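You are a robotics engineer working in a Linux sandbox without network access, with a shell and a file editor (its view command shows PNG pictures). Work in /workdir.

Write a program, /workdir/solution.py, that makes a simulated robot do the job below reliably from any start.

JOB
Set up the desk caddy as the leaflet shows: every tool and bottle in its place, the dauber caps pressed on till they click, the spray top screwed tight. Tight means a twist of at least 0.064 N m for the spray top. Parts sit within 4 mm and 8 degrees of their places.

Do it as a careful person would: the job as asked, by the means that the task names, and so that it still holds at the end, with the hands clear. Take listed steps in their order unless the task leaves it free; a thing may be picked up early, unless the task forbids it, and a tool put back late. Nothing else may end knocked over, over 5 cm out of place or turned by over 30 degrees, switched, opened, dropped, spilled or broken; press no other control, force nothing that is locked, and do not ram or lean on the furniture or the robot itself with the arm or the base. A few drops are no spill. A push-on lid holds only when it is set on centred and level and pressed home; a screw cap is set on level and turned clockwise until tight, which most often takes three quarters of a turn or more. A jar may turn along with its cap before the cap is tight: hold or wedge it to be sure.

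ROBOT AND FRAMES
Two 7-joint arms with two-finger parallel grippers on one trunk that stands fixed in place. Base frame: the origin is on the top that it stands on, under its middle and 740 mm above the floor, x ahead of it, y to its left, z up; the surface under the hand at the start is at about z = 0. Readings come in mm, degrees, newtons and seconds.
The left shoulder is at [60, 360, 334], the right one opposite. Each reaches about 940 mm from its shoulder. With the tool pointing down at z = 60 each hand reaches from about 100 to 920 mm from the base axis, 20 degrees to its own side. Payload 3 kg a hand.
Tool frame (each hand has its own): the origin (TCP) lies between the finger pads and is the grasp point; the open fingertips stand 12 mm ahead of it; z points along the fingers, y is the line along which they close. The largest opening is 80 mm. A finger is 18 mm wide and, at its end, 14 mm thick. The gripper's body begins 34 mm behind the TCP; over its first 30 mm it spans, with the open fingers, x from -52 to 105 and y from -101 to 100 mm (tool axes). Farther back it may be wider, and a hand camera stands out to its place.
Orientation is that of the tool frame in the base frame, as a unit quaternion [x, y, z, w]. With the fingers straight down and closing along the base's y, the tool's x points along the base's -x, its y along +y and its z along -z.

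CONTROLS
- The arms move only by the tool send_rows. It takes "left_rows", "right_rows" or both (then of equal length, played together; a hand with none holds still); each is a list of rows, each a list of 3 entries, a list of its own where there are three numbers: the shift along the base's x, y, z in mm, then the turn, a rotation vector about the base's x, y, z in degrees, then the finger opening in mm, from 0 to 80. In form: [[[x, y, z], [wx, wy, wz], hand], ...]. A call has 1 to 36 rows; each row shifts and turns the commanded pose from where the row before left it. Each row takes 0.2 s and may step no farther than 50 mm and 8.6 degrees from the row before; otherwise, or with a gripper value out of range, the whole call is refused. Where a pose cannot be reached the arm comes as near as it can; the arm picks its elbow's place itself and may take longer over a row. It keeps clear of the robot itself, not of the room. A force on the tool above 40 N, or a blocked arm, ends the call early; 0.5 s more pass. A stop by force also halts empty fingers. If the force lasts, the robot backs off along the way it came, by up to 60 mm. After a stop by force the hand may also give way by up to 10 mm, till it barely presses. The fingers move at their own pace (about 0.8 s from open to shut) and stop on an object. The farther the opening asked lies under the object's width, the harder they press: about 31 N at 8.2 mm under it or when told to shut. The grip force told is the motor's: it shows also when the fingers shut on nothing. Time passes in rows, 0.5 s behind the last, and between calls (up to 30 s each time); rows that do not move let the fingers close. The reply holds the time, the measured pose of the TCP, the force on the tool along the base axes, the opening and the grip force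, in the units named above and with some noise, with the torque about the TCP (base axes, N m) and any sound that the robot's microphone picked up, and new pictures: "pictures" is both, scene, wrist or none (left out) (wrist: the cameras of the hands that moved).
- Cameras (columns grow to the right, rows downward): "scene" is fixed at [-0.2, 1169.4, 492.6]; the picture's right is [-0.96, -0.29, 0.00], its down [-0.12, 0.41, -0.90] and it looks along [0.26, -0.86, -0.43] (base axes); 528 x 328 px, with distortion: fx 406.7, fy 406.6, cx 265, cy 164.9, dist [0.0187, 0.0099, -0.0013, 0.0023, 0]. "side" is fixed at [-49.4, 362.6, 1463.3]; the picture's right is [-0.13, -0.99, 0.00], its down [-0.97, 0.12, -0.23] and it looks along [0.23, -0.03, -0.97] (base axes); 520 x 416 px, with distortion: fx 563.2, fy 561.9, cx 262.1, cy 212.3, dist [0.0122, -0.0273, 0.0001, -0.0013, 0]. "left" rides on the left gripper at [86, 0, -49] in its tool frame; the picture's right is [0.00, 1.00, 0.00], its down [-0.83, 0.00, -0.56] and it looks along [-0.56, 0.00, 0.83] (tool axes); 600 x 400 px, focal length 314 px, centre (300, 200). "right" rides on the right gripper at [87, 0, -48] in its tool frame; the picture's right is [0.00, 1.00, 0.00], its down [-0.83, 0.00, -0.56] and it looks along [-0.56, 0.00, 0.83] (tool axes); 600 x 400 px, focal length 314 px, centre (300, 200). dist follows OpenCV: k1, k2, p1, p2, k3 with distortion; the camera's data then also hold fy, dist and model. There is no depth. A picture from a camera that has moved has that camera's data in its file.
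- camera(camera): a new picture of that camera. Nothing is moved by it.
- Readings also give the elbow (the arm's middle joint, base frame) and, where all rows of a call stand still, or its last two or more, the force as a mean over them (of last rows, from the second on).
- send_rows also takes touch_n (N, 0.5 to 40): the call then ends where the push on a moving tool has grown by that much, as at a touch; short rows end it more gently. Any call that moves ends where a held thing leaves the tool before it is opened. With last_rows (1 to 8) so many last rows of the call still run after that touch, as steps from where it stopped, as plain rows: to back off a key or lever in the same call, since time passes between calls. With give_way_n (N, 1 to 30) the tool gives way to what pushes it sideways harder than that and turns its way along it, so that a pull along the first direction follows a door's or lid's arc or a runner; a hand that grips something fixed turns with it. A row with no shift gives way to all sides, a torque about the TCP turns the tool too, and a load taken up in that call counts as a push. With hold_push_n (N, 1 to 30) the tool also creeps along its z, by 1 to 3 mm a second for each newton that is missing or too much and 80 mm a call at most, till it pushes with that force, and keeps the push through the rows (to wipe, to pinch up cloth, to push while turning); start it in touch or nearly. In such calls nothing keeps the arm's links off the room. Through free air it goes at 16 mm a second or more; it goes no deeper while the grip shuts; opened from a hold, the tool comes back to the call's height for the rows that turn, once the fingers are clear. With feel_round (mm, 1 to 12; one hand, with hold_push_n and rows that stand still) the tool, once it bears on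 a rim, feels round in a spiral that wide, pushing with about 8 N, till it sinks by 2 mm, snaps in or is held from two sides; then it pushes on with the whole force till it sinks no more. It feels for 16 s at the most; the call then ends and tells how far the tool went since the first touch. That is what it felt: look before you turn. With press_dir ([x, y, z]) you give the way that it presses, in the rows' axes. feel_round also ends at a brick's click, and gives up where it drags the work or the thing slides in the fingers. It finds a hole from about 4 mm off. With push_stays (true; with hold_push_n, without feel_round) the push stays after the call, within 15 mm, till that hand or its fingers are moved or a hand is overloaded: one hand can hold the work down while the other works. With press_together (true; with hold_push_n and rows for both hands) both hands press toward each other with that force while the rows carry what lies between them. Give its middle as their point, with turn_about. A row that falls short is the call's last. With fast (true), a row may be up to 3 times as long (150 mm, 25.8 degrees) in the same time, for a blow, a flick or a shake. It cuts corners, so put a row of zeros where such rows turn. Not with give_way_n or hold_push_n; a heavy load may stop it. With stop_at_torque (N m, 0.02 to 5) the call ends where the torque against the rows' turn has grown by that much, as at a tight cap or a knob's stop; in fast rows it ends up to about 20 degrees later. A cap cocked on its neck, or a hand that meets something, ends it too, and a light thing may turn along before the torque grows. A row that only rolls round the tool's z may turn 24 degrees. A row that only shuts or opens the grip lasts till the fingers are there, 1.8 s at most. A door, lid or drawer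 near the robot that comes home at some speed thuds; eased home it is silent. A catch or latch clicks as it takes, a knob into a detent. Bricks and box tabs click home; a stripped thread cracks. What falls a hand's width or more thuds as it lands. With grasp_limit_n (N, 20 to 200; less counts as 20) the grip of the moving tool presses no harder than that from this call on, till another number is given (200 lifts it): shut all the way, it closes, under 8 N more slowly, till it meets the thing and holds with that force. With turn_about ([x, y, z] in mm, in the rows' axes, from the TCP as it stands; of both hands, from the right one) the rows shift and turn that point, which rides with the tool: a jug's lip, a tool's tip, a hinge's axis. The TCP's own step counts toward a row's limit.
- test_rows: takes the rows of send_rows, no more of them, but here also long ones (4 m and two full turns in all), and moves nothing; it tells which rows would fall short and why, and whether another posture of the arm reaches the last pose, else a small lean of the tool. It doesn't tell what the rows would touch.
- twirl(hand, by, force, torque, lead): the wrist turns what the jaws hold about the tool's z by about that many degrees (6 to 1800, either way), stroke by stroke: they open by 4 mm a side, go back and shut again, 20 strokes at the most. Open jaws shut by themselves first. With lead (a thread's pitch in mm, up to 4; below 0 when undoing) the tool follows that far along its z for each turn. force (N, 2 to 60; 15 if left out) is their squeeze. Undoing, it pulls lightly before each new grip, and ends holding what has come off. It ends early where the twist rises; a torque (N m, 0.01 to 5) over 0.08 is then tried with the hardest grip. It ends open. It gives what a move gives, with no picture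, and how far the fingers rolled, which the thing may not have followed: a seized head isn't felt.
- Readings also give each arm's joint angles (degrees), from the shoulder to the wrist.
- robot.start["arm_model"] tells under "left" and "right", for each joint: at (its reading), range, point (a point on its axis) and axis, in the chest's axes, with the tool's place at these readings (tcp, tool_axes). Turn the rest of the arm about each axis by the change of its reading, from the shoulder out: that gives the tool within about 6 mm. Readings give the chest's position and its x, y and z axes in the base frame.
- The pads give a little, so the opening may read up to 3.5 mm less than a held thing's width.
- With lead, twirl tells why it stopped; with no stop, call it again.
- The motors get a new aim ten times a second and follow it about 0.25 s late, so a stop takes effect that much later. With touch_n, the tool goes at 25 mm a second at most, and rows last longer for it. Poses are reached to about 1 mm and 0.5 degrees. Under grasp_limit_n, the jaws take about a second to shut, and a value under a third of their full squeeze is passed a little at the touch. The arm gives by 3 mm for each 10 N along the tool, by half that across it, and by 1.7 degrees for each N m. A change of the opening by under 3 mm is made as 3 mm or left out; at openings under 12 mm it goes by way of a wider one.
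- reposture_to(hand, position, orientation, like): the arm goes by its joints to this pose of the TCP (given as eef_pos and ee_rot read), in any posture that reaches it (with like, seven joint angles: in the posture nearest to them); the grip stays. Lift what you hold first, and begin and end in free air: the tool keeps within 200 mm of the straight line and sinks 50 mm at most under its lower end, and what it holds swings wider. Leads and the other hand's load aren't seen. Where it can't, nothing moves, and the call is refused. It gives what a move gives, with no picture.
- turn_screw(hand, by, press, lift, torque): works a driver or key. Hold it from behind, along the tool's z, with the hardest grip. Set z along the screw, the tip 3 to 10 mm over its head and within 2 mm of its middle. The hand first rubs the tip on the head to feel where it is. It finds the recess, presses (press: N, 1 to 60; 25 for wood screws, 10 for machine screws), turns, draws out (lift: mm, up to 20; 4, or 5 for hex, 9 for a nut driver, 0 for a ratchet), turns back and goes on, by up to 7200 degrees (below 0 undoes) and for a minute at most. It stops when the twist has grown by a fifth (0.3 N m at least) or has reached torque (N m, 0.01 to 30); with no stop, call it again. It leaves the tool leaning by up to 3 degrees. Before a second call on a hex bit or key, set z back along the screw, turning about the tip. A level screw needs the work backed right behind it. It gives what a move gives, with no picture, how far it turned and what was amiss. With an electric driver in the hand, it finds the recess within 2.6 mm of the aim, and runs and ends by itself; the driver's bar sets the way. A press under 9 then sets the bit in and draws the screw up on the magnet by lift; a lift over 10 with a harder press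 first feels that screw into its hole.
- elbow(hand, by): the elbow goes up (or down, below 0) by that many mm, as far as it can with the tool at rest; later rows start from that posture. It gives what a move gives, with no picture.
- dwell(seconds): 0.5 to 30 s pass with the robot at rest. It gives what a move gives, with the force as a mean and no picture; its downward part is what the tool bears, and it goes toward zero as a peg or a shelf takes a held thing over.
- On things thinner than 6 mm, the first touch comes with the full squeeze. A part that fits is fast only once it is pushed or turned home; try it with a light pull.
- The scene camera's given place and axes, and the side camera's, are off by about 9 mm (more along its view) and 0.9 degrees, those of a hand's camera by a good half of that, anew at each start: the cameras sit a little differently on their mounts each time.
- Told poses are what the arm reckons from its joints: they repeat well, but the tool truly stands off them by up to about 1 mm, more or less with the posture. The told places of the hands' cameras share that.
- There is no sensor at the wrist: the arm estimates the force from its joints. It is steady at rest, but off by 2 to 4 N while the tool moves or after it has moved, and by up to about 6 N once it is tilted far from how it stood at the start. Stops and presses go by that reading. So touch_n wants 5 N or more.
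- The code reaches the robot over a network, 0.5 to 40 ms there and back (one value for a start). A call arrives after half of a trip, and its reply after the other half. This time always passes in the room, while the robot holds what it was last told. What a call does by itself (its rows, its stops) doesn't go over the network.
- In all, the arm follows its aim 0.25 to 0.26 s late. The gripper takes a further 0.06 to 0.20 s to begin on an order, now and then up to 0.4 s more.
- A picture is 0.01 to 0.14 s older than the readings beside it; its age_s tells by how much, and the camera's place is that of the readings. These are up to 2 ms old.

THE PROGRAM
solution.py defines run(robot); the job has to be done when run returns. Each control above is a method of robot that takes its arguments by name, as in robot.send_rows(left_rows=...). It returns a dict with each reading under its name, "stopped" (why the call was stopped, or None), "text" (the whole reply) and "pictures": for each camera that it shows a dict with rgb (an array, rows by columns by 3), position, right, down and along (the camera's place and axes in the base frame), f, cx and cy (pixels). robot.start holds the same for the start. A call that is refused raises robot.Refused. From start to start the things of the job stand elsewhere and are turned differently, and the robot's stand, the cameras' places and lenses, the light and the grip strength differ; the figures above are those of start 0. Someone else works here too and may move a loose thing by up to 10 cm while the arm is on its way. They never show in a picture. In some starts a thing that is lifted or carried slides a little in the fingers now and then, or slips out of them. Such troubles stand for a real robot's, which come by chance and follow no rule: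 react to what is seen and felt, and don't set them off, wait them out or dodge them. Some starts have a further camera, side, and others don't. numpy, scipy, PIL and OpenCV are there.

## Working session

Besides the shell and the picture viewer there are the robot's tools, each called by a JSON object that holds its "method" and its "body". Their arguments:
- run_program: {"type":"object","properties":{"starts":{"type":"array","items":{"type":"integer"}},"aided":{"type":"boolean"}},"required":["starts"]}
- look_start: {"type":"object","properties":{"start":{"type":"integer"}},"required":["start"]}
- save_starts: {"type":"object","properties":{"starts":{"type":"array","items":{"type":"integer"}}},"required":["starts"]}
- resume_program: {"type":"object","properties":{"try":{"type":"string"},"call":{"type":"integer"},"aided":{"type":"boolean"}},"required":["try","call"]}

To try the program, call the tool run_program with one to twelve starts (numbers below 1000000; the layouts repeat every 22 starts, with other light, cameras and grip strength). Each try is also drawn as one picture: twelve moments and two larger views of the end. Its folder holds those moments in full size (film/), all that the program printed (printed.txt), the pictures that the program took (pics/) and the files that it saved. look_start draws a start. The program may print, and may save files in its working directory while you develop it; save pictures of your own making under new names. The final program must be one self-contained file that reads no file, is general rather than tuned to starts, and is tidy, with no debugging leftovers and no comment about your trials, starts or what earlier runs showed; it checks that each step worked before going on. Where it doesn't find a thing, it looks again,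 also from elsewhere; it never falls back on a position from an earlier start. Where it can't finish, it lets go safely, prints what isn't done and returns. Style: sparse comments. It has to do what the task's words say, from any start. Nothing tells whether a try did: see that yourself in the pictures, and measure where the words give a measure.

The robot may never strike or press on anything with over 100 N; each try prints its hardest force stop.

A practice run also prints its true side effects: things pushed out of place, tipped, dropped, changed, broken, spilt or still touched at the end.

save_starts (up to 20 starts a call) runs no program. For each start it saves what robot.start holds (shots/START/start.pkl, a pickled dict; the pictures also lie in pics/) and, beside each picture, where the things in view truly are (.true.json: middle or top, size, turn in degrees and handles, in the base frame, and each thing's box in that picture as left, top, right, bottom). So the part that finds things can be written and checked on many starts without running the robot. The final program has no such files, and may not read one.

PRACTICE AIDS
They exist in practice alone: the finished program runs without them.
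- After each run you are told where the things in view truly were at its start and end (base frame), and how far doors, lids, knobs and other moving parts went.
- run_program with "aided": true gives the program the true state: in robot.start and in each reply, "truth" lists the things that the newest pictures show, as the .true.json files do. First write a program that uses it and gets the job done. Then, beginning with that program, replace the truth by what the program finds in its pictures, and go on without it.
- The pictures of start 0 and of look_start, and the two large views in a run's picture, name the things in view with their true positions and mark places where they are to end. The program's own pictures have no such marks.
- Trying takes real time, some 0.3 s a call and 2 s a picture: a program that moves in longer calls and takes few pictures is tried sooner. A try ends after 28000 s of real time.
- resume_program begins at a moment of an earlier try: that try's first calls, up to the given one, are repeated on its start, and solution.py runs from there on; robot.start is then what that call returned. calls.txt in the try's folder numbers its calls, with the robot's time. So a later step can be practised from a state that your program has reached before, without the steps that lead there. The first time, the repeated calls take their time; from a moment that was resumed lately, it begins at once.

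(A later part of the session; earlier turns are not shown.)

```bash
cd /workdir && grep -n "resting == np.inf" src/*.py && wc -l src/*.py && cat src/80_job.py
```

```text
src/80_job.py:270:        aims = ["seat", "pass"] * bool(errand.seat) + ["rest"] * (resting == np.inf)
   209 src/10_kin.py
   277 src/20_shapes.py
   327 src/30_vision.py
   273 src/40_world.py
   278 src/50_arm.py
   435 src/60_plan.py
   213 src/70_pilot.py
   284 src/75_lookout.py
   426 src/80_job.py
  2722 total
# ---------------------------------------------------------------- the job

PITCH, TIGHT, NOTCH = 3.0, 0.085, 15
PECKS = [(0, 0), (1.7, 0), (-1.7, 0), (0, 2), (0, -2), (3.4, 0), (-3.4, 0), (0, 4), (0, -4)]


class Job:
    def __init__(self, robot):
        readings = dict(robot.start)
        self.arms = [Arm(name, robot, readings) for name in HANDS]
        self.world = World([arm.chain.shoulder for arm in self.arms])
        self.planner = Planner(self.world, self.arms)
        self.pilot = Pilot(self.planner)
        self.lookout = Lookout(self.pilot)
        self.things = [self.world[name] for name in SEATS]

    def holder(self, thing):
        return next((arm for arm in self.arms if arm.held is thing), None)

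    def done(self, thing):
        return thing.seated and not thing.doubted and (thing.fast or thing.kind not in ("cap", "spray top"))

    def reach(self, thing, pick):
        """Grips a thing after a close look at it; gives the height from which the hand came down."""
        arm, grip, planned = pick.arm, pick.grip, levelled(thing, thing.pose)
        hover = hover_over(thing, planned, grip)
        station = self.pilot.travel(arm, pick.stations, hover, grip.opening)
        hold, view = station.tool.inv() @ planned, arm.look()
        found = self.lookout.spot(thing, [view], around(thing.centre, 120))
        if found and thing.kind == "cap":
            thing.pose = by_mouth(thing.pose, view)
        goal = levelled(thing, thing.pose) @ hold.inv()
        self.lookout.audit(view)
        thing.doubted = not found or norm(goal.p - station.tool.p) > 12
        if norm(goal.p - station.tool.p) > 6 or norm(rotvec(goal.R @ station.tool.R.T)) > 8 or not (found and arm.can_glide(goal)):
            raise Setback("it isn't where it was")
        if arm.feel((goal.raised(hover - 2), 5), (goal, 5)) and arm.pose.p[2] > goal.p[2] + 2:
            self.planner.barred.append((arm, station.tool))
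            raise Bump(arm)
        arm.grasp(thing, hold, goal, grip)
        return hover

    def take(self, thing, pick):
        arm, hover = pick.arm, self.reach(thing, pick)
        self.lookout.check_hold(arm, [arm.glide(arm.pose.raised(hover), mm=10, look=True)])

    def shove(self, thing, arm, stations, shift):
        """Pushes a thing along the desk with the shut fingertips."""
        station = self.pilot.travel(arm, stations, 40, 0)
        self.planner.barred.append((arm, station.tool))
        if not arm.can_glide(station.tool, station.tool.shifted(0.7 * shift)):
            raise NoWay(f"the {arm.name} hand can't push it that way")
        arm.set_fingers(0)
        if not arm.feel((station.tool, 5)):
            arm.feel((station.tool.shifted(shift), 4), force=10)
        moved, back = (arm.pose.p - station.tool.p) * (1, 1, 0), arm.pose.shifted(-6 * unit(shift))
        self.world.lose(thing, thing.centre + moved)
        arm.glide(back, back.raised(40), mm=10)
        if norm(moved) < 15:
            raise Setback("it won't slide")

    def hand_over(self, giver, taken, stations):
        thing, taker, opening = giver.held, self.planner.other(giver), taken.opening + 12
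        self.pilot.travel(giver, stations[:1])
        self.pilot.travel(taker, stations[1:], opening=opening, alone=False)
        giver.glide(backed(stations[0].tool, -MEETING_GAP))

        def seen_from(tool):
            return taker.glide(tool, look=True).without(*giver.screens(), edge=3)

        try:
            views = [seen_from(stations[1].tool @ Pose((0, aside, 0))) for aside in (-35, 35)]
            self.lookout.check_hold(giver, views)
            goal = thing.pose @ taken.pose
            if not hands_fit(giver.grip(), taken, 7) or not taker.can_glide(stations[1].tool, backed(goal, 45), goal):
                raise Setback("the hands can't meet")
            taker.glide(stations[1].tool)
            views.append(seen_from(backed(goal, 45)))
            goal = fit(thing.shape, thing.pose, views, (1, 1, 1, 0.5, 0.5, 0.5), slack=1.5)[0] @ taken.pose
            if taker.feel((goal, 5)):
                raise Setback("the other hand touched it too soon")
            taker.grasp(thing, taken.pose.inv(), goal, taken)
        except Setback:
            self.planner.barred.append((taker, stations[1].tool))
            taker.set_fingers(opening)
            taker.glide(stations[1].tool)
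            raise
        giver.let_go(giver.grip().opening + 10)
        giver.glide(stations[0].tool)
        taker.glide(backed(taker.pose, 50))

    def release(self, arm):
        """Lets go of what has been set down, and gives the view from above it."""
        thing, grip = arm.held, arm.grip()
        arm.ease()
        arm.let_go(grip.opening)
        return arm.glide(arm.pose.raised(hover_over(thing, thing.pose, grip)), mm=15, look=True)

    def put_down(self, arm, stations, pose):
        thing = arm.held
        self.pilot.travel(arm, stations, 40)
        self.lookout.check_hold(arm, [arm.look()])
        lows = [(arm.pose @ hold)(thing.shape.corners)[:, 2].min() for hold in (arm.hold, arm.slid or arm.hold)]
        arm.feel((arm.pose.raised(5 - min(lows)), 4), (arm.pose.raised(-max(lows) - 5), 1.5), force=6)
        view, near = self.release(arm), thing.centre
        thing.rests += 1
        thing.pose = pose.shifted((near - pose(thing.shape.centre)) * (1, 1, 0))
        if not self.lookout.spot(thing, [view], around(near, 40)):
            self.world.lose(thing, near)

    def aim(self, arm, seat):
        """The tool's pose with the held thing in the seat, by a fresh look at both, and whether its own camera looked."""
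        thing, place = arm.held, None
        plain = thing.kind not in (*TOOLS, "divider") and not arm.balks
        plain = plain and arm.sees(self.world.seat(thing, seat)(UP * seat.depth))
        for own in (True, False, True) if plain else (False, True):
            views = [arm.look()] if own else self.lookout.witness(arm)
            if views:
                self.lookout.check_hold(arm, views, over_seat=True)
                place = None if plain and arm.slid else self.lookout.sight_seat(thing, seat, views)
            if place:
                break
            plain = False
        else:
            self.world[seat.host].doubted = self.world["caddy"].doubted = True
            raise Setback(f"the {seat.host} doesn't look as it should")
        if thing.shape.order:
            R = min(place.R @ spins_of(thing), key=lambda R: norm(rotvec(R @ thing.pose.R.T)))
        else:
            R = aligned(thing.pose.R[:, 2], UP) @ thing.pose.R
        return Pose(place.p, R) @ arm.hold.inv(), own

    def lower(self, arm, goal, depth):
        """Lowers the load gently past the rim and on till it stands; gives how far above its seat it ends."""
        legs = [(goal.raised(depth + up), mm) for up, mm in ((9, 4), (4, 2), (-4, 1))]
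        if not arm.feel(*(leg for leg in legs if leg[0].p[2] < arm.pose.p[2] - 1), force=6):
            arm.feel(*[(goal.raised(4), 5)] * (depth > 14), (goal.raised(-5), 2))
        return arm.pose.p[2] - goal.p[2]

    def find_way_in(self, arm, goal, depth):
        """Lowers the load into its seat, feeling for the way where it meets a rim; tells whether it got there."""
        kind = arm.held.kind
        slack = 0.4 * depth if kind in TOOLS else 4 if kind == "spray top" else 3
        above, would_drag = self.lower(arm, goal, depth), kind in ("spray top", *TOOLS)
        for x, y in PECKS if would_drag else ():
            if slack < above < depth + 5:
                aside = goal.shifted(rz(heading(goal.R[:, 1]) - 90) @ (x, y, 0))
                arm.glide(arm.pose.at_height(goal.p[2] + depth + 5), aside.raised(depth + 5), mm=6)
                above = self.lower(arm, aside, depth)
        if not would_drag and slack < above < depth + 5:
            arm.send(arm.still(10), hold_push_n=10, press_dir=[0, 0, -1], feel_round=4)
            arm.feel((arm.pose.at_height(goal.p[2] - 5), 3))
        return abs(arm.pose.p[2] - goal.p[2]) < slack

    def insert(self, arm, stations, seat):
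        thing, depth = arm.held, seat.depth
        station = self.pilot.travel(arm, stations, depth + HOVER)
        for _ in range(3):
            goal, own = self.aim(arm, seat)
            if norm(goal.p - station.tool.p) > 10 or norm(rotvec(goal.R @ station.tool.R.T)) > 6:
                raise Setback("it has shifted in the fingers")
            above = goal.raised(depth + 12)
            if not own or (norm((above.p - arm.pose.p)[:2]) < 3 and norm(rotvec(goal.R @ arm.pose.R.T)) < 1.5):
                break
            arm.glide(above, mm=10)
        if not self.find_way_in(arm, goal, depth):
            arm.ease()
            arm.glide(arm.pose.at_height(max(arm.pose.p[2] + 10, goal.p[2] + depth + HOVER)), mm=10)
            raise Setback("it won't go in")
        if thing.kind == "spray top":
            return self.screw(arm)
        view = self.release(arm)
        thing.pose, thing.host, thing.fast = self.world.seat(thing, seat), self.world[seat.host], "snap" in arm.heard
        seen = thing.kind in TOOLS or self.lookout.sight(thing, [view], LIKELY)
        thing.doubted = thing.kind == "cup" or arm.balks > 0 or not seen

    def put_back(self, arm):
        """Returns the divider, which can't be taken up from the bare desk, to its holder."""
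        divider, stations = arm.held, []
        if self.world["holder"].pose is not None:
            pose, relief = self.world.seat(divider, HOLDER_SEAT), self.world.relief(divider)
            stations = self.planner.stations_for(arm, divider, pose, arm.grip(), relief, HOLDER_SEAT.depth + HOVER)
        if not stations:
            raise Setback("there is nowhere to put it")
        self.insert(arm, stations, HOLDER_SEAT)

    def press(self, cap):
        """Pushes a cap home with the shut fingertips."""
        top = cap.pose(UP * cap.shape.height)
        options = [(stations[0].cost + 3 * arm.parked, arm, stations) for arm in self.arms
                   if (stations := self.planner.press_points(arm, top))]
        if not options:
            raise Impasse("no hand gets at it")
        _, arm, stations = min(options, key=lambda option: option[0])
        station = self.pilot.travel(arm, stations, 10, 0)
        arm.set_fingers(0)
        arm.heard = ""
        arm.feel((station.tool.raised(-9), 2))
        for _ in range(14):
            if "snap" not in arm.heard:
                arm.bear(32)
        cap.fast, proud = "snap" in arm.heard, arm.pose.p[2] > station.tool.p[2]
        arm.ease()
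        arm.glide(station.tool.raised(10), mm=10)
        if not cap.fast:
            cap.doubted, cap.host = True, None if proud else cap.host
            raise Setback("it didn't click")

    def screw(self, arm):
        """Turns the top on its neck till it is tight, pushing on it so that the bottle stands fast."""
        top, start, width = arm.held, arm.pose, arm.width
        axis, twists, before = Pose(top.pose.p), top.twists, len(top.twists)
        arm.held, top.host = None, self.world[SEATS[top.name].host]
        relief = self.world.relief(top, top.host)

        def rolled(angle, notches):
            sunk = np.diff(np.minimum(7, PITCH * NOTCH / 360 * np.array([before, notches])))
            return (axis @ Pose(R=rz(angle)) @ axis.inv() @ start).raised(-sunk[0])

        def free(sense):
            chain = arm.chain
            for angle in range(NOTCH, 121, NOTCH):
                tool, wrist = rolled(sense * angle, 99), arm.posture[6] - sense * angle * chain.axis[6, 2]
                room = self.planner.room(tool.p[None], tool.R[None], 30, relief)[0]
                if np.isinf(room) or not chain.low[6] + 2 < wrist < chain.high[6] - 2 or not arm.can_glide(tool):
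                    return angle - NOTCH
            return 120

        def rise(count):
            """How far the last twists lie over those of the first turn, when the thread was loose."""
            return np.mean(twists[-count:]) - np.mean(twists[:26]) if len(twists) > 40 else 0.0

        fore = free(-1)
        back = min(free(1), 120 - fore) if fore < 120 else 0
        first, push = 0, 19
        while True:
            for _ in range(7):
                if arm.push < push - 4:
                    arm.bear(push + 4)
            for angle in range(first, -fore, -NOTCH):
                arm.bear(push, -NOTCH, turn_about=((axis.p - rolled(angle, 0).p) * (1, 1, 0)).tolist())
                twists.append(float(arm.reading("wrist_torque")[2]))
            top.fast = bool(max(rise(8) - 0.06, rise(16), rise(40) + 0.015) > TIGHT)
            if len(twists) > 55 and rise(8) < 0.11:
                push = min(push + 3, 28)
            arm.ease()
            arm.set_fingers(width + 8)
            if top.fast or len(twists) > before + 140 or fore + back == 0:
                break
            first, again = back, rolled(back, len(twists))
            arm.glide(arm.pose.towards(again, 0.1))
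            arm.glide(again)
            arm.set_fingers(0)
            if abs(arm.width - width) > 3:
                top.doubted = True
                raise Setback("it isn't on its neck")
        top.pose = self.world.seat(top).raised(-6)
        view = arm.glide(arm.pose.raised(40), mm=15, look=True)
        top.doubted = not self.lookout.sight(top, [view], LIKELY)
        if not top.fast:
            raise Impasse("it doesn't feel tight")

    def carry_on(self, arm, errand):
        """One step onward with what the hand holds."""
        grip = arm.grip()
        as_meant = norm(grip.pose(FINGER_OUTLINE) - arm.meant.pose(FINGER_OUTLINE)).max() < 4
        stations = errand.seatings(arm, grip) or (errand.seatings(arm, arm.meant) if as_meant else [])
        direct = stations[0].cost if stations and arm.balks < 3 else np.inf
        resting = errand.resting_cost(grip)
        aims = ["seat", "pass"] * bool(errand.seat) + ["rest"] * (resting == np.inf)
        for cost, taken in islice(errand.passes(arm, grip, aims), 12) if direct > PASS_COST + 3 else ():
            meeting = self.planner.meeting(arm, grip, taken, MEETING_GAP) if cost + 2 < direct else None
            if meeting:
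                return self.hand_over(arm, taken, meeting)
        rest = errand.rest(arm, grip) if resting + 3 < direct else None
        if rest:
            return self.put_down(arm, *rest)
        if stations:
            return self.insert(arm, stations, SEATS[arm.held.name])
        if arm.held.kind == "divider":
            return self.put_back(arm)
        raise Setback("there is nowhere to put it")

    def blocker(self, thing):
        """A loose thing that is in the way of taking this one."""
        loose = [other for other in self.things if other is not thing and other.pose is not None and other.host is None
                 and norm(other.centre - thing.centre) < 180]
        loose.sort(key=lambda other: norm(other.centre - thing.centre))
        for count in range(1, 4):
            for others in combinations(loose, count):
                if Errand(self.planner, thing, relief=self.world.relief(thing, *others)).reaching_cost(25) < 25:
                    return others[0]
        return None

    def step(self, thing, to_seat):
        """Does the next thing that this one needs."""
        needed = (self.world["caddy"], self.world[SEATS[thing.name].host], thing)
        for other in self.world.things.values():
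            if other.doubted or (other.pose is None and other in needed):
                return self.lookout.seek(other)
        if thing.seated and thing.kind == "cap":
            return self.press(thing)
        errand = Errand(self.planner, thing, self.world.seat(thing) if to_seat else None)
        arm = self.holder(thing)
        if arm:
            return self.carry_on(arm, errand)
        pick = errand.pick(relays=not thing.seated)
        if pick.arm and thing.seated:
            self.reach(thing, pick)
            return self.screw(pick.arm)
        if pick.arm:
            return self.take(thing, pick)
        if thing.seated:
            raise Impasse("no hand gets at it")
        blocker = self.blocker(thing)
        if blocker:
            return self.set_aside(blocker)
        pick = errand.pinch()
        if pick.arm:
            self.take(thing, pick)
            return self.abandon(thing)
        shove = errand.shove()
        if not shove:
            raise Impasse("no hand gets at it")
        return self.shove(thing, *shove)

    def persist(self, thing, to_seat, finished):
        setbacks = 0
        for _ in range(40):
            if finished():
                return
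            try:
                self.step(thing, to_seat)
            except Setback as setback:
                print(f"{thing.name}: {setback}")
                self.recover(setback)
                setbacks += 0.5 if isinstance(setback, NoWay) else 1
                if setbacks > 7 or isinstance(setback, Impasse):
                    break
        self.abandon(thing)

    def set_aside(self, thing):
        before = thing.rests
        self.persist(thing, False, lambda: thing.rests > before)

    def recover(self, setback):
        if isinstance(setback, Dropped):
            arm, thing = setback.arm, setback.arm.held
            self.world.lose(thing, arm.pose.p)
            arm.let_go(arm.opening + 20)
            arm.call("dwell", seconds=5)
        for thing in self.world.things.values() if isinstance(setback, Bump) else ():
            if thing.pose is not None and thing.host is None and thing.name != "leaflet" and not self.holder(thing):
                thing.doubted |= thing.name == "caddy" or bool(norm(thing.centre - setback.place) < 80 + thing.shape.reach)
        for arm in self.arms:
            arm.balks += not isinstance(setback, NoWay)
            if not arm.held and not arm.parked and arm.pose.p[2] < 120:
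                with suppress(Setback):
                    if arm.opening == 0 and arm.width > 1:
                        arm.set_fingers(arm.width + 10)
                    arm.glide(arm.pose.raised(20), mm=10)

    def abandon(self, thing):
        """Sets down what can't be brought to its seat."""
        for _ in range(4):
            try:
                if arm := self.holder(thing):
                    self.carry_on(arm, Errand(self.planner, thing))
            except Setback as setback:
                self.recover(setback)
        if arm := self.holder(thing):
            with suppress(Setback):
                arm.feel((arm.pose.at_height(10), 5))
                self.release(arm)
            arm.held = None
            self.world.lose(thing, arm.pose.p)

    def clear_ways(self, first):
        """Moves aside what would be harder to reach once the things before it, from this one on, stand in the caddy."""
        start = self.things.index(first)
        for k, thing in list(enumerate(self.things))[start + 1:]:
            if thing.pose is not None and not thing.seated:
                now = Errand(self.planner, thing)
                later = Errand(self.planner, thing, relief=self.world.relief(thing, as_seated=self.things[start:k]))
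                cost = later.reaching_cost(16)
                if cost > 16 and (min(now.reaching_cost(), now.pinch().cost) + 3 < cost
                                  or (start and np.isinf(cost) and self.blocker(thing))):
                    self.set_aside(thing)

    def get_bearings(self):
        for scatter in (0, 40, 60):
            try:
                return self.lookout.take_stock(scatter)
            except Setback as setback:
                print(f"Looking round: {setback}")
        raise Impasse("the desk can't be made out")

    def work(self):
        self.get_bearings()
        for goes in (2, 1, 1):
            for thing, _ in product(self.things, range(goes)):
                host = self.world[SEATS[thing.name].host]
                if not self.done(thing) and (host.seated or host.name == "caddy"):
                    if thing in self.things[:2]:
                        self.clear_ways(thing)
                    self.planner.barred.clear()
                    self.persist(thing, True, lambda: self.done(thing))
            self.lookout.inspect()
            if all(map(self.done, self.things)):
                break

    def withdraw(self):
        for arm in self.arms:
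            with suppress(Setback):
                self.pilot.park(arm)


def run(robot):
    job = Job(robot)
    try:
        job.work()
    except Setback as setback:
        print(f"Stopped: {setback}")
    job.withdraw()
    left = [thing.name for thing in job.things if not job.done(thing)]
    print("Not done: " + ", ".join(left) if left else "The caddy is set up.")
```

```bash
cd /workdir && sed -i 's/\["rest"\] \* (resting == np.inf)/["rest"] * bool(np.isinf(resting))/' src/80_job.py && grep -n '"rest"' src/*.py && cat src/60_plan.py && cat dev/st.py
```

```text
src/60_plan.py:277:        """The grips that this arm can take the thing over with, to "seat", "pass" or "rest" it, with their cost."""
src/60_plan.py:280:            if aim == "rest":
src/80_job.py:270:        aims = ["seat", "pass"] * bool(errand.seat) + ["rest"] * bool(np.isinf(resting))
# ---------------------------------------------------------------- planning

Pick = namedtuple("Pick", "cost arm grip stations")

TOOLS = (*CUP_HOLES, "ruler", "creaser")
# heights at which a thing may be gripped, the best first, and headings of the hand
HOLDS = {
    **{name: ((55, 63, 48), (0,)) for name in DAUBERS},
    "spritz bottle": ((51, 57, 80, 75, 42), (0,)), "mister": ((66, 76, 54), (0,)), "scrubber": ((46, 39), (0,)),
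    "dome brush": ((38, 32), (0,)), "cap": ((14, 9.5), (0,)), "spray top": ((13.5, 8), (0,)),
    "cup": ((62, 52), (*range(-60, 61, 20), *range(120, 241, 20))), "divider": ((68, 56), (0,)),
    "glue pen": ((88, 94, 102, 108, 60, 45, 37), (0,)), "detail brush": ((88, 94, 102, 60, 45, 37), (0,)),
    "mop brush": ((88, 94, 104, 116, 70, 50, 37), (0,)), "ruler": ((80, 60, 120, 134, 42, 24), (90, 270, 0, 180)),
    "creaser": ((80, 60, 100, 106, 42, 24), (90, 270, 0, 180)),
}
# how far from upright a thing rights itself when it is let go
RIGHTING = {"spray top": 28, "cap": 28}
# the dome is a ball that squirts out unless the pads have this, its middle, well between them
BELLY = UP * 31
REST_COST, LAY_COST, PASS_COST, PINCH_COST = 12.0, 34.0, 9.0, 15.0
MEETING_GAP, HOVER, FAR_COST = 120, 24, 2.0
BARE = Relief(np.zeros(GRID_SIZE, np.float32))


def make_grip(shape, pose, cost):
    """The grip with the tool at this pose in the thing's frame, or None if the hand doesn't fit round it there."""
    points = pose.inv()(shape.points[::3])
    x, y, z = abs(points[:, 0]), abs(points[:, 1]), points[:, 2]
    pads = (x < 9) & (z > -6) & (z < 12)
    if not pads.any() or within(PALM, points[z < -30], 3).any():
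        return None
    width = 2 * y[pads].max()
    touched = shape.points[::3][pads & (2 * y > width - 1.2)]
    if np.ptp(touched[:, 2]) < 4 or (2 * y[(x < 11) & (z < 0)] > width + 2).any():
        return None
    return grip_at(shape, pose, width, cost)


@cache
def grips_of(kind):
    shape, (heights, spins) = SHAPES[kind], HOLDS[kind]
    shifts = [(0, 0, 0), (0, 4, 1), (0, 8, 3)]
    if shape.height < 40:
        shifts += [(aside, back, price + 4) for _, back, price in shifts for aside in (-5, 5)]
    grips = []
    for (rank, height), spin, lean in product(enumerate(heights), spins, np.arange(-90, 91, 7.5)):
        for aside, back, price in shifts + [(0, 11, 8)] * int(abs(lean) == 90):
            pose = Pose(UP * height, tool_axes(spin, lean)).nudged((aside, 0, -back, 0, 0, 0))
            price += rank / 3 + abs(lean) / (60 if kind in TOOLS else 18) + 1.5 * bool(lean % 15) + (spin % 90 > 0)
            if kind == "dome brush":
                price += 1.5 * np.maximum(0, abs(pose.inv()(BELLY)) - (5, 0, 7)).sum()
            grips.append(make_grip(shape, pose, price))
    grips = sorted(filter(None, grips), key=lambda grip: grip.cost)
    return grips + [grip._replace(pose=CAP_OVER @ grip.pose) for grip in grips if kind == "cap" and grip.pose.R[2, 2] > -0.9]


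def spins_of(thing):
    """The turns about its own axis that leave a thing as it was."""
    return rz(np.arange(0, 360, 15.0 if thing.shape.order == 0 else 180.0 if thing.kind == "divider" else 360.0))


def levelled(thing, pose):
    """The same pose, with a round thing spun so that its x lies level."""
    if thing.shape.order or not 20 < pose.tilt() < 160:
        return pose
    return Pose(pose.p, rz(heading(pose.R[:, 2]) + 90) @ rx(pose.tilt()))


def hover_over(thing, pose, grip):
    """How far the hand has to rise from a grip for its fingertips to be above the thing."""
    return float(np.clip(pose(thing.shape.corners)[:, 2].max() + 20 - pose(grip.pose.p)[2], 20, 60))


def alike(p, R, tool):
    return (norm(p - tool.p) < 20) & ((R * tool.R).sum((-1, -2)) > 2.86)


def ball_gaps(a, b, mine, theirs):
    gaps = norm(a[:, mine, None] - b[:, None, theirs]) - BALL_RADII[mine, None] - BALL_RADII[theirs]
    return gaps.min((1, 2))


def own_gap(balls, relief):
    """The gap between an arm's links and its own base or what stands on the desk."""
    gap = ball_gaps(balls, balls, BALL_LINKS >= 5, BALL_LINKS <= 2) - 12
    for size, margin in ((BALL_RADII < 50, 54), (BALL_RADII >= 50, 66)):
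        k = size & (BALL_LINKS >= 4) & ~IN_HAND
        gap = np.minimum(gap, (balls[:, k, 2] - 0.9 * BALL_RADII[k] - relief.height(balls[:, k], margin)).min(1))
    return gap


def hands_fit(one, other, room=14):
    """Whether two hands can have these grips at once, and come and go."""
    wrists = norm(backed(one.pose, 220).p - backed(other.pose, 220).p)
    if one.pose.R[:, 2] @ other.pose.R[:, 2] < -0.75 or wrists < 300 + 2 * room:
        return False
    for a, b in ((one, other), (other, one)):
        cloud = (a.pose.inv() @ b.pose)(np.vstack([PALM_CLOUD, finger_cloud(b.opening)])[::2])
        if within(np.vstack([PALM, finger_boxes(a.opening)]), cloud, room).any():
            return False
    return True


class Planner:
    def __init__(self, world, arms):
        self.world, self.arms = world, arms
        self.barred = []

    def other(self, arm):
        return next(other for other in self.arms if other is not arm)

    def free_arms(self):
        return [arm for arm in self.arms if not arm.held]

    def room(self, p, R, opening, relief):
        """The price of the narrowest gap between the hand at each pose and what stands around."""
        cost, k = np.full(len(p), np.inf), np.flatnonzero(R[:, 2, 2] < 0.1)
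        axes, origin = R.transpose(0, 2, 1).astype(np.float32), p[:, None].astype(np.float32)
        for margin, price in ((2, 8), (4, 3), (8, 1), (14, 0)):
            for cloud, side, above in ((finger_cloud(opening), margin, 0.3 + margin / 20), (PALM_CLOUD, margin + 4, margin + 2)):
                points = cloud @ axes[k] + origin[k]
                k = k[(points[..., 2] - relief.height(points, side) > above).all(1)]
            cost[k] = price
        return cost

    def gap_between(self, arm, balls, beside, hands_meet=False):
        """The gap to the other arm in this posture."""
        theirs, every = self.other(arm).chain.balls(beside[None]), BALL_LINKS >= 0
        return np.minimum(ball_gaps(balls, theirs, (BALL_LINKS >= 1) & ~IN_HAND, every),
                          ball_gaps(balls, theirs, IN_HAND, ~IN_HAND if hands_meet else every))

    def crowding(self, arm, balls, beside, hands_meet=False):
        gap = self.gap_between(arm, balls, beside, hands_meet)
        return np.where(gap > 18, np.maximum(0, 65 - gap) / 8 + 8 * (gap < 42), np.inf)

    def strain(self, arm, q, relief, beside=None, hands_meet=False):
        """The price of each posture for being near a joint's end, the room or the other arm, parked if not beside it."""
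        other, balls = self.other(arm), arm.chain.balls(q)
        slack, gap = arm.chain.slack(q), own_gap(balls, relief)
        cost = self.crowding(arm, balls, other.berth.posture if beside is None else beside, hands_meet)
        k = np.flatnonzero((cost > FAR_COST) & (beside is None))
        cost[k] = np.minimum(cost[k], FAR_COST + self.crowding(arm, balls[k], other.far_berth.posture))
        cost += np.maximum(0, 20 - slack) / 6 + np.maximum(0, 40 - gap) / 12 + np.maximum(0, 15 - gap) / 2
        cost += abs(q[:, 2]) / 150 + np.maximum(0, abs(q[:, 4]) - 100) / 20
        return np.where((slack > 2) & (gap > 5), cost, np.inf)

    def stations(self, arm, p, R, opening, relief, rise, cost=0.0, beside=None):
        """Those of the tool's poses that the arm can take and rise from, by their index, the best first."""
        cost = cost + self.room(p, R, opening, relief)
        for barred_arm, tool in self.barred:
            cost[(barred_arm is arm) & alike(p, R, tool)] = np.inf
        k = np.flatnonzero(np.isfinite(cost) & (norm(p - 150 * R[:, :, 2] - arm.chain.shoulder) < 830))
        if not len(k):
            return {}
        q, ok = arm.chain.postures(p[k], R[k])
        k, q = np.repeat(k, ok.sum(1)), q[ok]
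        if not len(k):
            return {}
        high, ok = arm.chain.solve(q, p[k] + rise * UP, R[k], 5)
        strain = np.maximum(*(self.strain(arm, v, relief, beside) for v in (q, high))) + np.where(ok, 0, np.inf)
        best = {}
        for i in np.argsort(cost[k] + strain):
            if np.isfinite(strain[i]):
                best.setdefault(k[i], Station(cost[k[i]] + strain[i], Pose(p[k[i]], R[k[i]]), q[i], strain[i]))
        return best

    def stations_for(self, arm, thing, pose, grip, relief, rise, level=False):
        R = pose.R @ spins_of(thing)
        p, R = pose.p + R @ grip.pose.p, R @ grip.pose.R
        cost = np.where(abs(R[:, 2, 1]) > 0.3, np.inf, 6 * abs(R[:, 2, 1])) if level else 0.0
        return list(self.stations(arm, p, R, grip.opening, relief, rise, cost).values())

    def viewpoints(self, arm, target, distances, taken=(), alone=True):
        """Stations from which the hand's camera looks at a point, unlike the views already taken.

        distances: the best and the farthest. If the arm isn't alone, it looks past the other from the side."""
        other, u = self.other(arm), DICE.uniform(-1, 1, (500, 5))
        R = tool_axes(180 * u[:, 0], 28 + 60 * u[:, 1])
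        aside = u[:, 2:4] ** 3 * (0.25, 0.4)
        ray = np.einsum("nij,nj->ni", R @ EYE.R, unit(np.c_[aside, np.ones(len(u))]))
        far = np.interp(u[:, 4] ** 2, (0, 1), distances)
        eye, slant = target - far[:, None] * ray, np.degrees(np.arccos(-ray[:, 2]))
        cost = abs(slant - (0 if alone else 50)) / 25 + (far - distances[0]) / 60 + 4 * norm(aside)
        for view in taken:
            cost += 6 * np.exp(-(norm(ray - unit(target - view.pose.p)) / 0.55) ** 2)
        relief = self.world.relief(other.held)
        cost += 6 * relief.hides(np.tile(target + 15 * UP, (len(u), 1)), eye)
        if not alone:
            offsets = other.chain.balls(other.posture[None])[0] - target
            along = np.clip(-ray @ offsets.T, 0, far[:, None])
            gap = (norm(offsets + along[..., None] * ray[:, None]) - BALL_RADII).min(1)
            cost += np.where(gap > 0, np.maximum(0, 40 - gap) / 10, np.inf)
        relief, beside = Relief(relief.widened[0] + 25), None if alone else other.posture
        return list(self.stations(arm, eye - R @ EYE.p, R, 80, relief, 10, cost, beside).values())

    def press_points(self, arm, top):
        """Stations with the shut fingertips on a point."""
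        yaw, lean = (v.ravel() for v in np.meshgrid(np.arange(0, 360, 15.0), (0.0, 15.0, -15.0, 30.0, -30.0)))
        R = tool_axes(yaw, lean)
        p = top - np.einsum("nij,nj->ni", R, np.c_[-9 * np.sign(lean), 0 * lean, 12 + 0 * lean])
        return list(self.stations(arm, p + 3 * UP, R, 0, self.world.relief(), 20, abs(lean) / 4).values())

    def push_points(self, arm, thing, shift):
        """Stations with the shut fingertips behind a thing, from which they can push it along by this shift."""
        way, points = unit(shift), thing.pose(thing.shape.points[::5])
        points = points[np.argsort(-points[:, 2])]
        ups = 2.5, min(14, np.ptp(points[:, 2]) / 2)
        spin, lean, up = (v.ravel() for v in np.meshgrid(np.arange(0, 360, 30.0), np.arange(-45, 46, 7.5), ups))
        R = tool_axes(heading(way) + spin, lean)
        fingers, p = finger_cloud(0) @ R.transpose(0, 2, 1), thing.centre - 8 * R[:, :, 2]
        p[:, 2] = points[-1, 2] + up - fingers[..., 2].min(1)
        fingers += p[:, None]
        rear = np.interp(3 - fingers[..., 2], -points[:, 2], np.minimum.accumulate(points @ way), left=np.inf)
        p -= way * ((fingers @ way - rear).max(1, keepdims=True) + 6)
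        others, cost = self.world.relief(thing), abs(lean) / 15 + 2.0 * (spin % 90 > 0) + up / 10
        cost += np.max([self.room(p + share * shift, R, 0, others) for share in (0.25, 0.5, 0.75)], 0)
        ends = self.stations(arm, p + shift, R, 0, others, 40, cost)
        cost = np.array([ends[k].cost if k in ends else np.inf for k in range(len(p))])
        return list(self.stations(arm, p, R, 0, self.world.relief(), 40, cost).values())

    def meeting(self, giver, grip, taken, back):
        """Stations in the air for a hand-over, each that far back along its fingers, or None."""
        taker, relief = self.other(giver), self.world.relief(giver.held)
        a, b = grip.pose.R[:, 2], taken.pose.R[:, 2]
        own = np.c_[unit(np.cross(a + b, a - b)), unit(b - a), unit(a + b)]
        u = DICE.uniform(-1, 1, (240, 6))
        R = rz(90 * (giver.side - 1) + 50 * u[:, 0]) @ ry(60 * u[:, 1]) @ rx(25 * u[:, 2]) @ DOWN @ own.T
        p = (430, 0, 290) + (90, 130, 90) * u[:, 3:] - R @ (grip.pose.p + taken.pose.p) / 2
        load = giver.held.shape.points[::60] @ R.transpose(0, 2, 1) + p[:, None]
        cost = np.where((load[..., 2] > relief.height(load, 24) + 50).all(1), u[:, 5], np.inf)
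        ends = []
        for arm, tool in ((giver, grip.pose), (taker, taken.pose)):
            ends.append(self.stations(arm, p + R @ tool.p, R @ tool.R, 80, relief, 10, cost))
            cost = np.where(np.isin(np.arange(len(p)), list(ends[0])), 0, np.inf)
        for k in sorted(ends[1], key=lambda k: ends[0][k].cost + ends[1][k].cost)[:20]:
            pair = []
            for arm, mine, theirs in ((giver, ends[0][k], ends[1][k]), (taker, ends[1][k], ends[0][k])):
                tool = backed(mine.tool, back)
                q, ok = arm.chain.solve(mine.posture[None], tool.p[None], tool.R[None], 8)
                strain = self.strain(arm, np.vstack([mine.posture, q]), relief, theirs.posture, True).max()
                if ok[0] and strain < 4 and not any(x is arm and norm(t.p - tool.p) < 8 for x, t in self.barred):
                    pair.append(Station(0.0, tool, q[0], 0.0))
            if len(pair) == 2:
                return pair
        return None


class Errand:
    """The ways of bringing one thing to its seat: straight, from hand to hand, or with a rest on the desk.

    Without a seat, the thing only goes to a free spot."""

    def __init__(self, planner, thing, seat=None, relief=None):
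        self.planner, self.thing, self.seat = planner, thing, seat
        self.relief = relief or planner.world.relief(thing)
        self.grips = grips_of(thing.kind)
        self.known = {}

    def recall(self, key, work):
            self.known[key] = work()

    def seatings(self, arm, grip):
        kind, upright = self.thing.kind, -grip.pose.R[2, 2]
        askew = (kind == "spray top" and (upright < 0.98 or norm(grip.pose.p[:2]) > 3)) or (kind == "cap" and upright < 0.77)
        if not self.seat or askew:
            return []
        return self.recall((arm.name, grip), lambda: self.planner.stations_for(
            arm, self.thing, self.seat, grip, self.relief, SEATS[self.thing.name].depth + HOVER))

    def seating_cost(self, arm, grip):
        stations = self.seatings(arm, grip)
        return stations[0].cost if stations else np.inf

    def takers(self, arm, aim):
        """The grips that this arm can take the thing over with, to "seat", "pass" or "rest" it, with their cost."""
        def priced():
            grips = [grip for grip in self.grips if grip.cost < 3.6 and abs(grip.pose.R[2, 2]) < 0.1]
            if aim == "rest":
                costs = [self.resting_cost(grip) for grip in grips]
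            elif aim == "pass":
                costs = [self.passing_cost(arm, grip, ["seat"]) for grip in grips]
            else:
                grips = [grip for grip in self.grips if grip.cost < 5.5]
                costs = [self.seating_cost(arm, grip) for grip in grips]
            pairs = [(grip.cost + cost, grip) for grip, cost in zip(grips, costs) if np.isfinite(cost)]
            return sorted(pairs, key=lambda pair: pair[0])[:60]

        return self.recall((arm.name, aim), priced)

    def passes(self, arm, grip, aims):
        """Grips for the other hand to take the thing over with, the best first."""
        for aim in aims if self.thing.kind in TOOLS else ():
            for (cost, taker), spin in product(self.takers(self.planner.other(arm), aim), spins_of(self.thing)[::3]):
                turned = taker._replace(pose=Pose(R=spin) @ taker.pose)
                if hands_fit(grip, turned):
                    yield cost + PASS_COST, turned

    def passing_cost(self, arm, grip, aims=("seat", "pass")):
        return next(self.passes(arm, grip, aims), (np.inf,))[0]

    def rest_poses(self):
        """Poses over the origin in which the thing may be put down, with their cost and the pose that it ends in."""
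        shape, slant = self.thing.shape, RIGHTING.get(self.thing.kind, 0)
        poses = [(REST_COST if tilt == 0 else LAY_COST, shape.resting(tilt), shape.resting(tilt)) for tilt in shape.rests]
        poses += [(REST_COST + tilt / 10, shape.resting(tilt), shape.resting(0)) for tilt in (slant / 2, slant) if slant]
        poses += [(LAY_COST + 2, shape.resting(105), shape.resting(90))] * (self.thing.kind == "cap")
        poses += [(cost + 3, pose.raised(15), end) for cost, pose, end in poses if self.thing.kind in TOOLS]
        return [] if self.thing.kind == "divider" else sorted(poses, key=lambda pose: pose[0])

    def rest_choices(self, grip):
        choices = []
        for cost, pose, end in self.rest_poses():
            R = pose.R @ spins_of(self.thing)
            p, R = pose.p + R @ grip.pose.p, R @ grip.pose.R
            room = self.planner.room(p, R, grip.opening, BARE) + np.where(abs(R[:, 2, 1]) > 0.3, np.inf, 0)
            if np.isfinite(room).any():
                choices.append((cost + room.min(), pose, end))
        return sorted(choices, key=lambda choice: choice[0])

    def resting_cost(self, grip):
        return min((choice[0] for choice in self.rest_choices(grip)), default=np.inf)

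    def freedom(self):
        """How far each cell of the desk is from the nearest other thing."""
        return cv2.distanceTransform((self.relief.widened[0] == 0).astype(np.uint8), cv2.DIST_L2, 3) * CELL

    def free_spots(self):
        """Places on the desk with room around them, the best first."""
        spots = np.mgrid[160:560:20, -600:800:20, 0:1].reshape(3, -1).T.astype(float)
        room = self.freedom()[cells(spots)] - self.thing.shape.reach
        way = norm(spots - self.thing.centre * (1, 1, 0)) + norm(spots - self.planner.world["caddy"].pose.p)
        cost = np.where(room > 20, np.maximum(0, 110 - room) / 10 + way / 300 + (spots[:, 1] > 700), np.inf)
        while np.isfinite(cost).any():
            spot = spots[cost.argmin()]
            yield spot
            cost[norm(spots - spot) < 70] = np.inf

    def rest(self, arm, grip):
        """Stations for putting the thing down so that it can go on from there, with its pose then, or None."""
        options = []
        for (_, pose, end), spot in product(self.rest_choices(grip)[:2], islice(self.free_spots(), 10)):
            for yaw in (0,) if pose.tilt() < 1 and not self.thing.shape.order else range(0, 360, 45):
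                at = flat_pose(*spot, yaw)
                stations = self.planner.stations_for(arm, self.thing, at @ pose, grip, self.relief, 40, True)
                if stations:
                    options.append((stations[0].cost + len(options) / 6, stations, at @ end))
            if len(options) > 30:
                break
        best = np.inf, None
        for cost, stations, end in sorted(options, key=lambda option: option[0])[:12]:
            if cost + 2 < best[0]:
                cost += min(self.pick(end, end.tilt() > 20).cost, 200) if self.seat else 0
                best = min(best, (cost, (stations, end)), key=lambda option: option[0])
        return best[1]

    def pick_stations(self, arm, pose, grip):
        if self.thing.kind == "dome brush" and pose.tilt() > 20 and norm(grip.pose.p - BELLY) > 3:
            return []
        return self.planner.stations_for(arm, self.thing, pose, grip, self.relief, hover_over(self.thing, pose, grip), True)

    def pick(self, supposed=None, relays=True):
        """The arm, the grip and the stations with which the best whole way begins, from its pose or a supposed one."""
        pose = levelled(self.thing, supposed or self.thing.pose)
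        best, options = Pick(np.inf, None, None, []), []
        for grip, arm in product(self.grips, self.planner.arms if supposed else self.planner.free_arms()):
            cost = grip.cost + 0.7 * arm.parked
            stations = self.pick_stations(arm, pose, grip) if cost < best.cost - 1 else None
            if stations:
                options.append(Pick(cost + stations[0].cost, arm, grip, stations))
                onward = self.seating_cost(arm, grip) if self.seat else self.resting_cost(grip) - REST_COST
                best = min(best, options[-1]._replace(cost=options[-1].cost + onward), key=lambda pick: pick.cost)
        for option in sorted(options, key=lambda pick: pick.cost)[:60] if relays and self.seat else ():
            if option.cost + PASS_COST + 3 < best.cost:
                onward = min(self.resting_cost(option.grip), self.passing_cost(option.arm, option.grip))
                best = min(best, option._replace(cost=option.cost + onward), key=lambda pick: pick.cost)
        return best

    def reaching_cost(self, enough=np.inf):
        """The cost of the best grip on the thing where it is, or of the first that is good enough."""
        pose, best = levelled(self.thing, self.thing.pose), np.inf
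        for grip, arm in product(self.grips, self.planner.arms):
            if best >= enough and grip.cost < best:
                best = min([best, *(grip.cost + station.cost for station in self.pick_stations(arm, pose, grip)[:1])])
        return best

    def pinches(self, u):
        """A pose of the tool round the thing for each row of numbers, as low as the hand gets there, and its cost."""
        thing, R = self.thing, tool_axes(180 * u[:, 0], 60 * u[:, 1]) @ rx(12 * u[:, 2] ** 3)
        p = thing.centre + 14 * u[:, 3:4] * unit(R[:, :, 0] * (1, 1, 0))
        hand = np.vstack([PALM_CLOUD, finger_cloud(46)]) @ R.transpose(0, 2, 1).astype("f") + p[:, None].astype("f")
        p[:, 2] += np.maximum(0, (self.relief.height(hand, 6) - hand[..., 2]).max(1) + 4.1) + 4 * u[:, 4] ** 4
        x, y, z = np.moveaxis((thing.pose(thing.shape.points[::6]) - p[:, None]) @ R, -1, 0)
        p += R[:, :, 1] * (y.max(1) + y.min(1))[:, None] / 2
        between, on_pad = np.mean((abs(x) < 9) & (z < 11), axis=1), np.minimum(9 - abs(x), 12 - z)
        bite = np.min([np.where(out > out.max(1, keepdims=True) - 1.5, on_pad, -9).max(1) for out in (y, -y)], 0)
        endwise = abs(R[:, :, 1] @ thing.pose.R[:, 2])
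        cost = np.maximum(0, 0.5 - between) * 30 + np.maximum(0, 4.5 - bite) * (2 + 3 * endwise)
        return p, R, np.where(between > 0.08, PINCH_COST + cost + 6 * abs(np.sin(2 * np.arccos(endwise))), np.inf)

    def pinch(self):
        """A loose grip from any side, enough to lift a small thing out of a corner."""
        best, leads = Pick(np.inf, None, None, []), {}
        for spread in np.geomspace(0.5, 0.02, 36) if self.thing.shape.height < 40 else ():
            u = DICE.uniform(-1, 1, (800, 5))
            for k, (_, middle) in enumerate(sorted(leads.values(), key=lambda lead: lead[0])[:4]):
                u[k::5] = np.clip(middle + spread * u[k::5], -1, 1)
            p, R, cost = self.pinches(u)
            cost[cost > best.cost + 20 * spread] = np.inf
            for arm in self.planner.free_arms():
                for k, station in self.planner.stations(arm, p, R, 46, self.relief, 30, cost).items():
                    sector = arm, round(4 * u[k, 0])
                    if station.cost < leads.get(sector, (np.inf,))[0]:
                        leads[sector] = station.cost, u[k]
                    if station.cost < best.cost:
                        best = Pick(station.cost, arm, Grip(self.thing.pose.inv() @ station.tool, 25, 46, 0.0, 14), [station])
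            if best.cost < PINCH_COST + 3:
                break
        return best

    def shove(self):
        """An arm, its stations and the shift that push the thing to where a hand gets at it, or None."""
        thing, free, options = self.thing, self.freedom(), []
        points = thing.pose(thing.shape.points[::10])
        for way, length in product(rz(np.arange(0, 360, 15.0))[:, :, 0], (40, 80, 120)):
            swept = points + way * np.linspace(8, length + 15, 12)[:, None, None]
            if (swept[..., 2] > self.relief.height(swept) - 1.5).all():
                rolls = norm(np.cross(way, thing.pose.R[:, 2])) * (thing.pose.tilt() > 20 and not thing.shape.order)
                options.append((4 * rolls + length / 40 - min(free[cells(swept[-1])].min(), 60) / 15, length * way))
        for (_, shift), arm in product(sorted(options, key=lambda option: option[0]), self.planner.free_arms()):
            stations = self.planner.push_points(arm, thing, shift)
            if stations and self.pick(thing.pose.shifted(shift - 7 * unit(shift))).arm:
                return arm, stations, shift
        return None
from v import *
class _R:
    class Refused(Exception): pass
    def test_rows(s,**k): return {'text':''}
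_LC={}
def rundir(n): return sorted(glob.glob('/workdir/runs/'+n+'*'))[-1]
def logof(n):
    if n not in _LC:
        import glob as _g
        _LC[n]=pickle.loads(b''.join(open(p,'rb').read() for p in sorted(_g.glob(rundir(n)+'/log*.part'))+_g.glob(rundir(n)+'/log.pkl')))
    return _LC[n]
def state(n,i,after=False):
    """job with readings after call i and the world as before it (or before the next call)"""
    L=logof(n);r=_R();r.start=L[0];j=Job(r);rd=j.arms[0].readings
    for x in L[:i+1]: rd.update({k:v for k,v in x.items() if k!='pictures'})
    w=L[min(i+after,len(L)-1)]['world'];W=j.world;W.wall=w['wall'];P=lambda a:a and Pose(*a)
    for name,(p,h,f) in w['things'].items(): W[name].pose,W[name].host,W[name].fast=P(p),h and W[h],f
    W.clutter=np.kron(L[0]['clutter'],np.ones((5,5),np.float32));W.bulk=np.kron(L[0]['bulk'],np.ones((5,5)))>0
    for a in j.arms:
        e,t,h,hold,tk,a.opening=w['arms'][a.name];a.camera.error,a.camera.tables=P(e),(list(t) if isinstance(t,list) else [np.array(L[40]['world']['arms'][a.name][1])]*6)
        a.held,a.hold,a.taken=h and W[h],P(hold),tk and tuple(map(P,tk))
        if a.held: a.held.pose=a.pose@a.hold
    j.arm=j.view=None
    for a in j.arms:
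        p=(L[i].get('pictures') or {}).get(a.name)
        if p: j.arm,j.view=a,a.view({'pictures':{a.name:{**p,'rgb':cv2.imdecode(p['rgb'],1)}}})
    j.rec=L[i];return j
def picidx(n): return [i for i,r in enumerate(logof(n)) if i and set(r.get('pictures') or ())&set(HANDS)]
def views_of(n,lo,hi):
    out=[]
    for i in picidx(n):
        if lo<=i<=hi:
            j=state(n,i,True);out.append(j.view.without(*j.lookout.backdrop(j.arm),edge=1))
    return out
```

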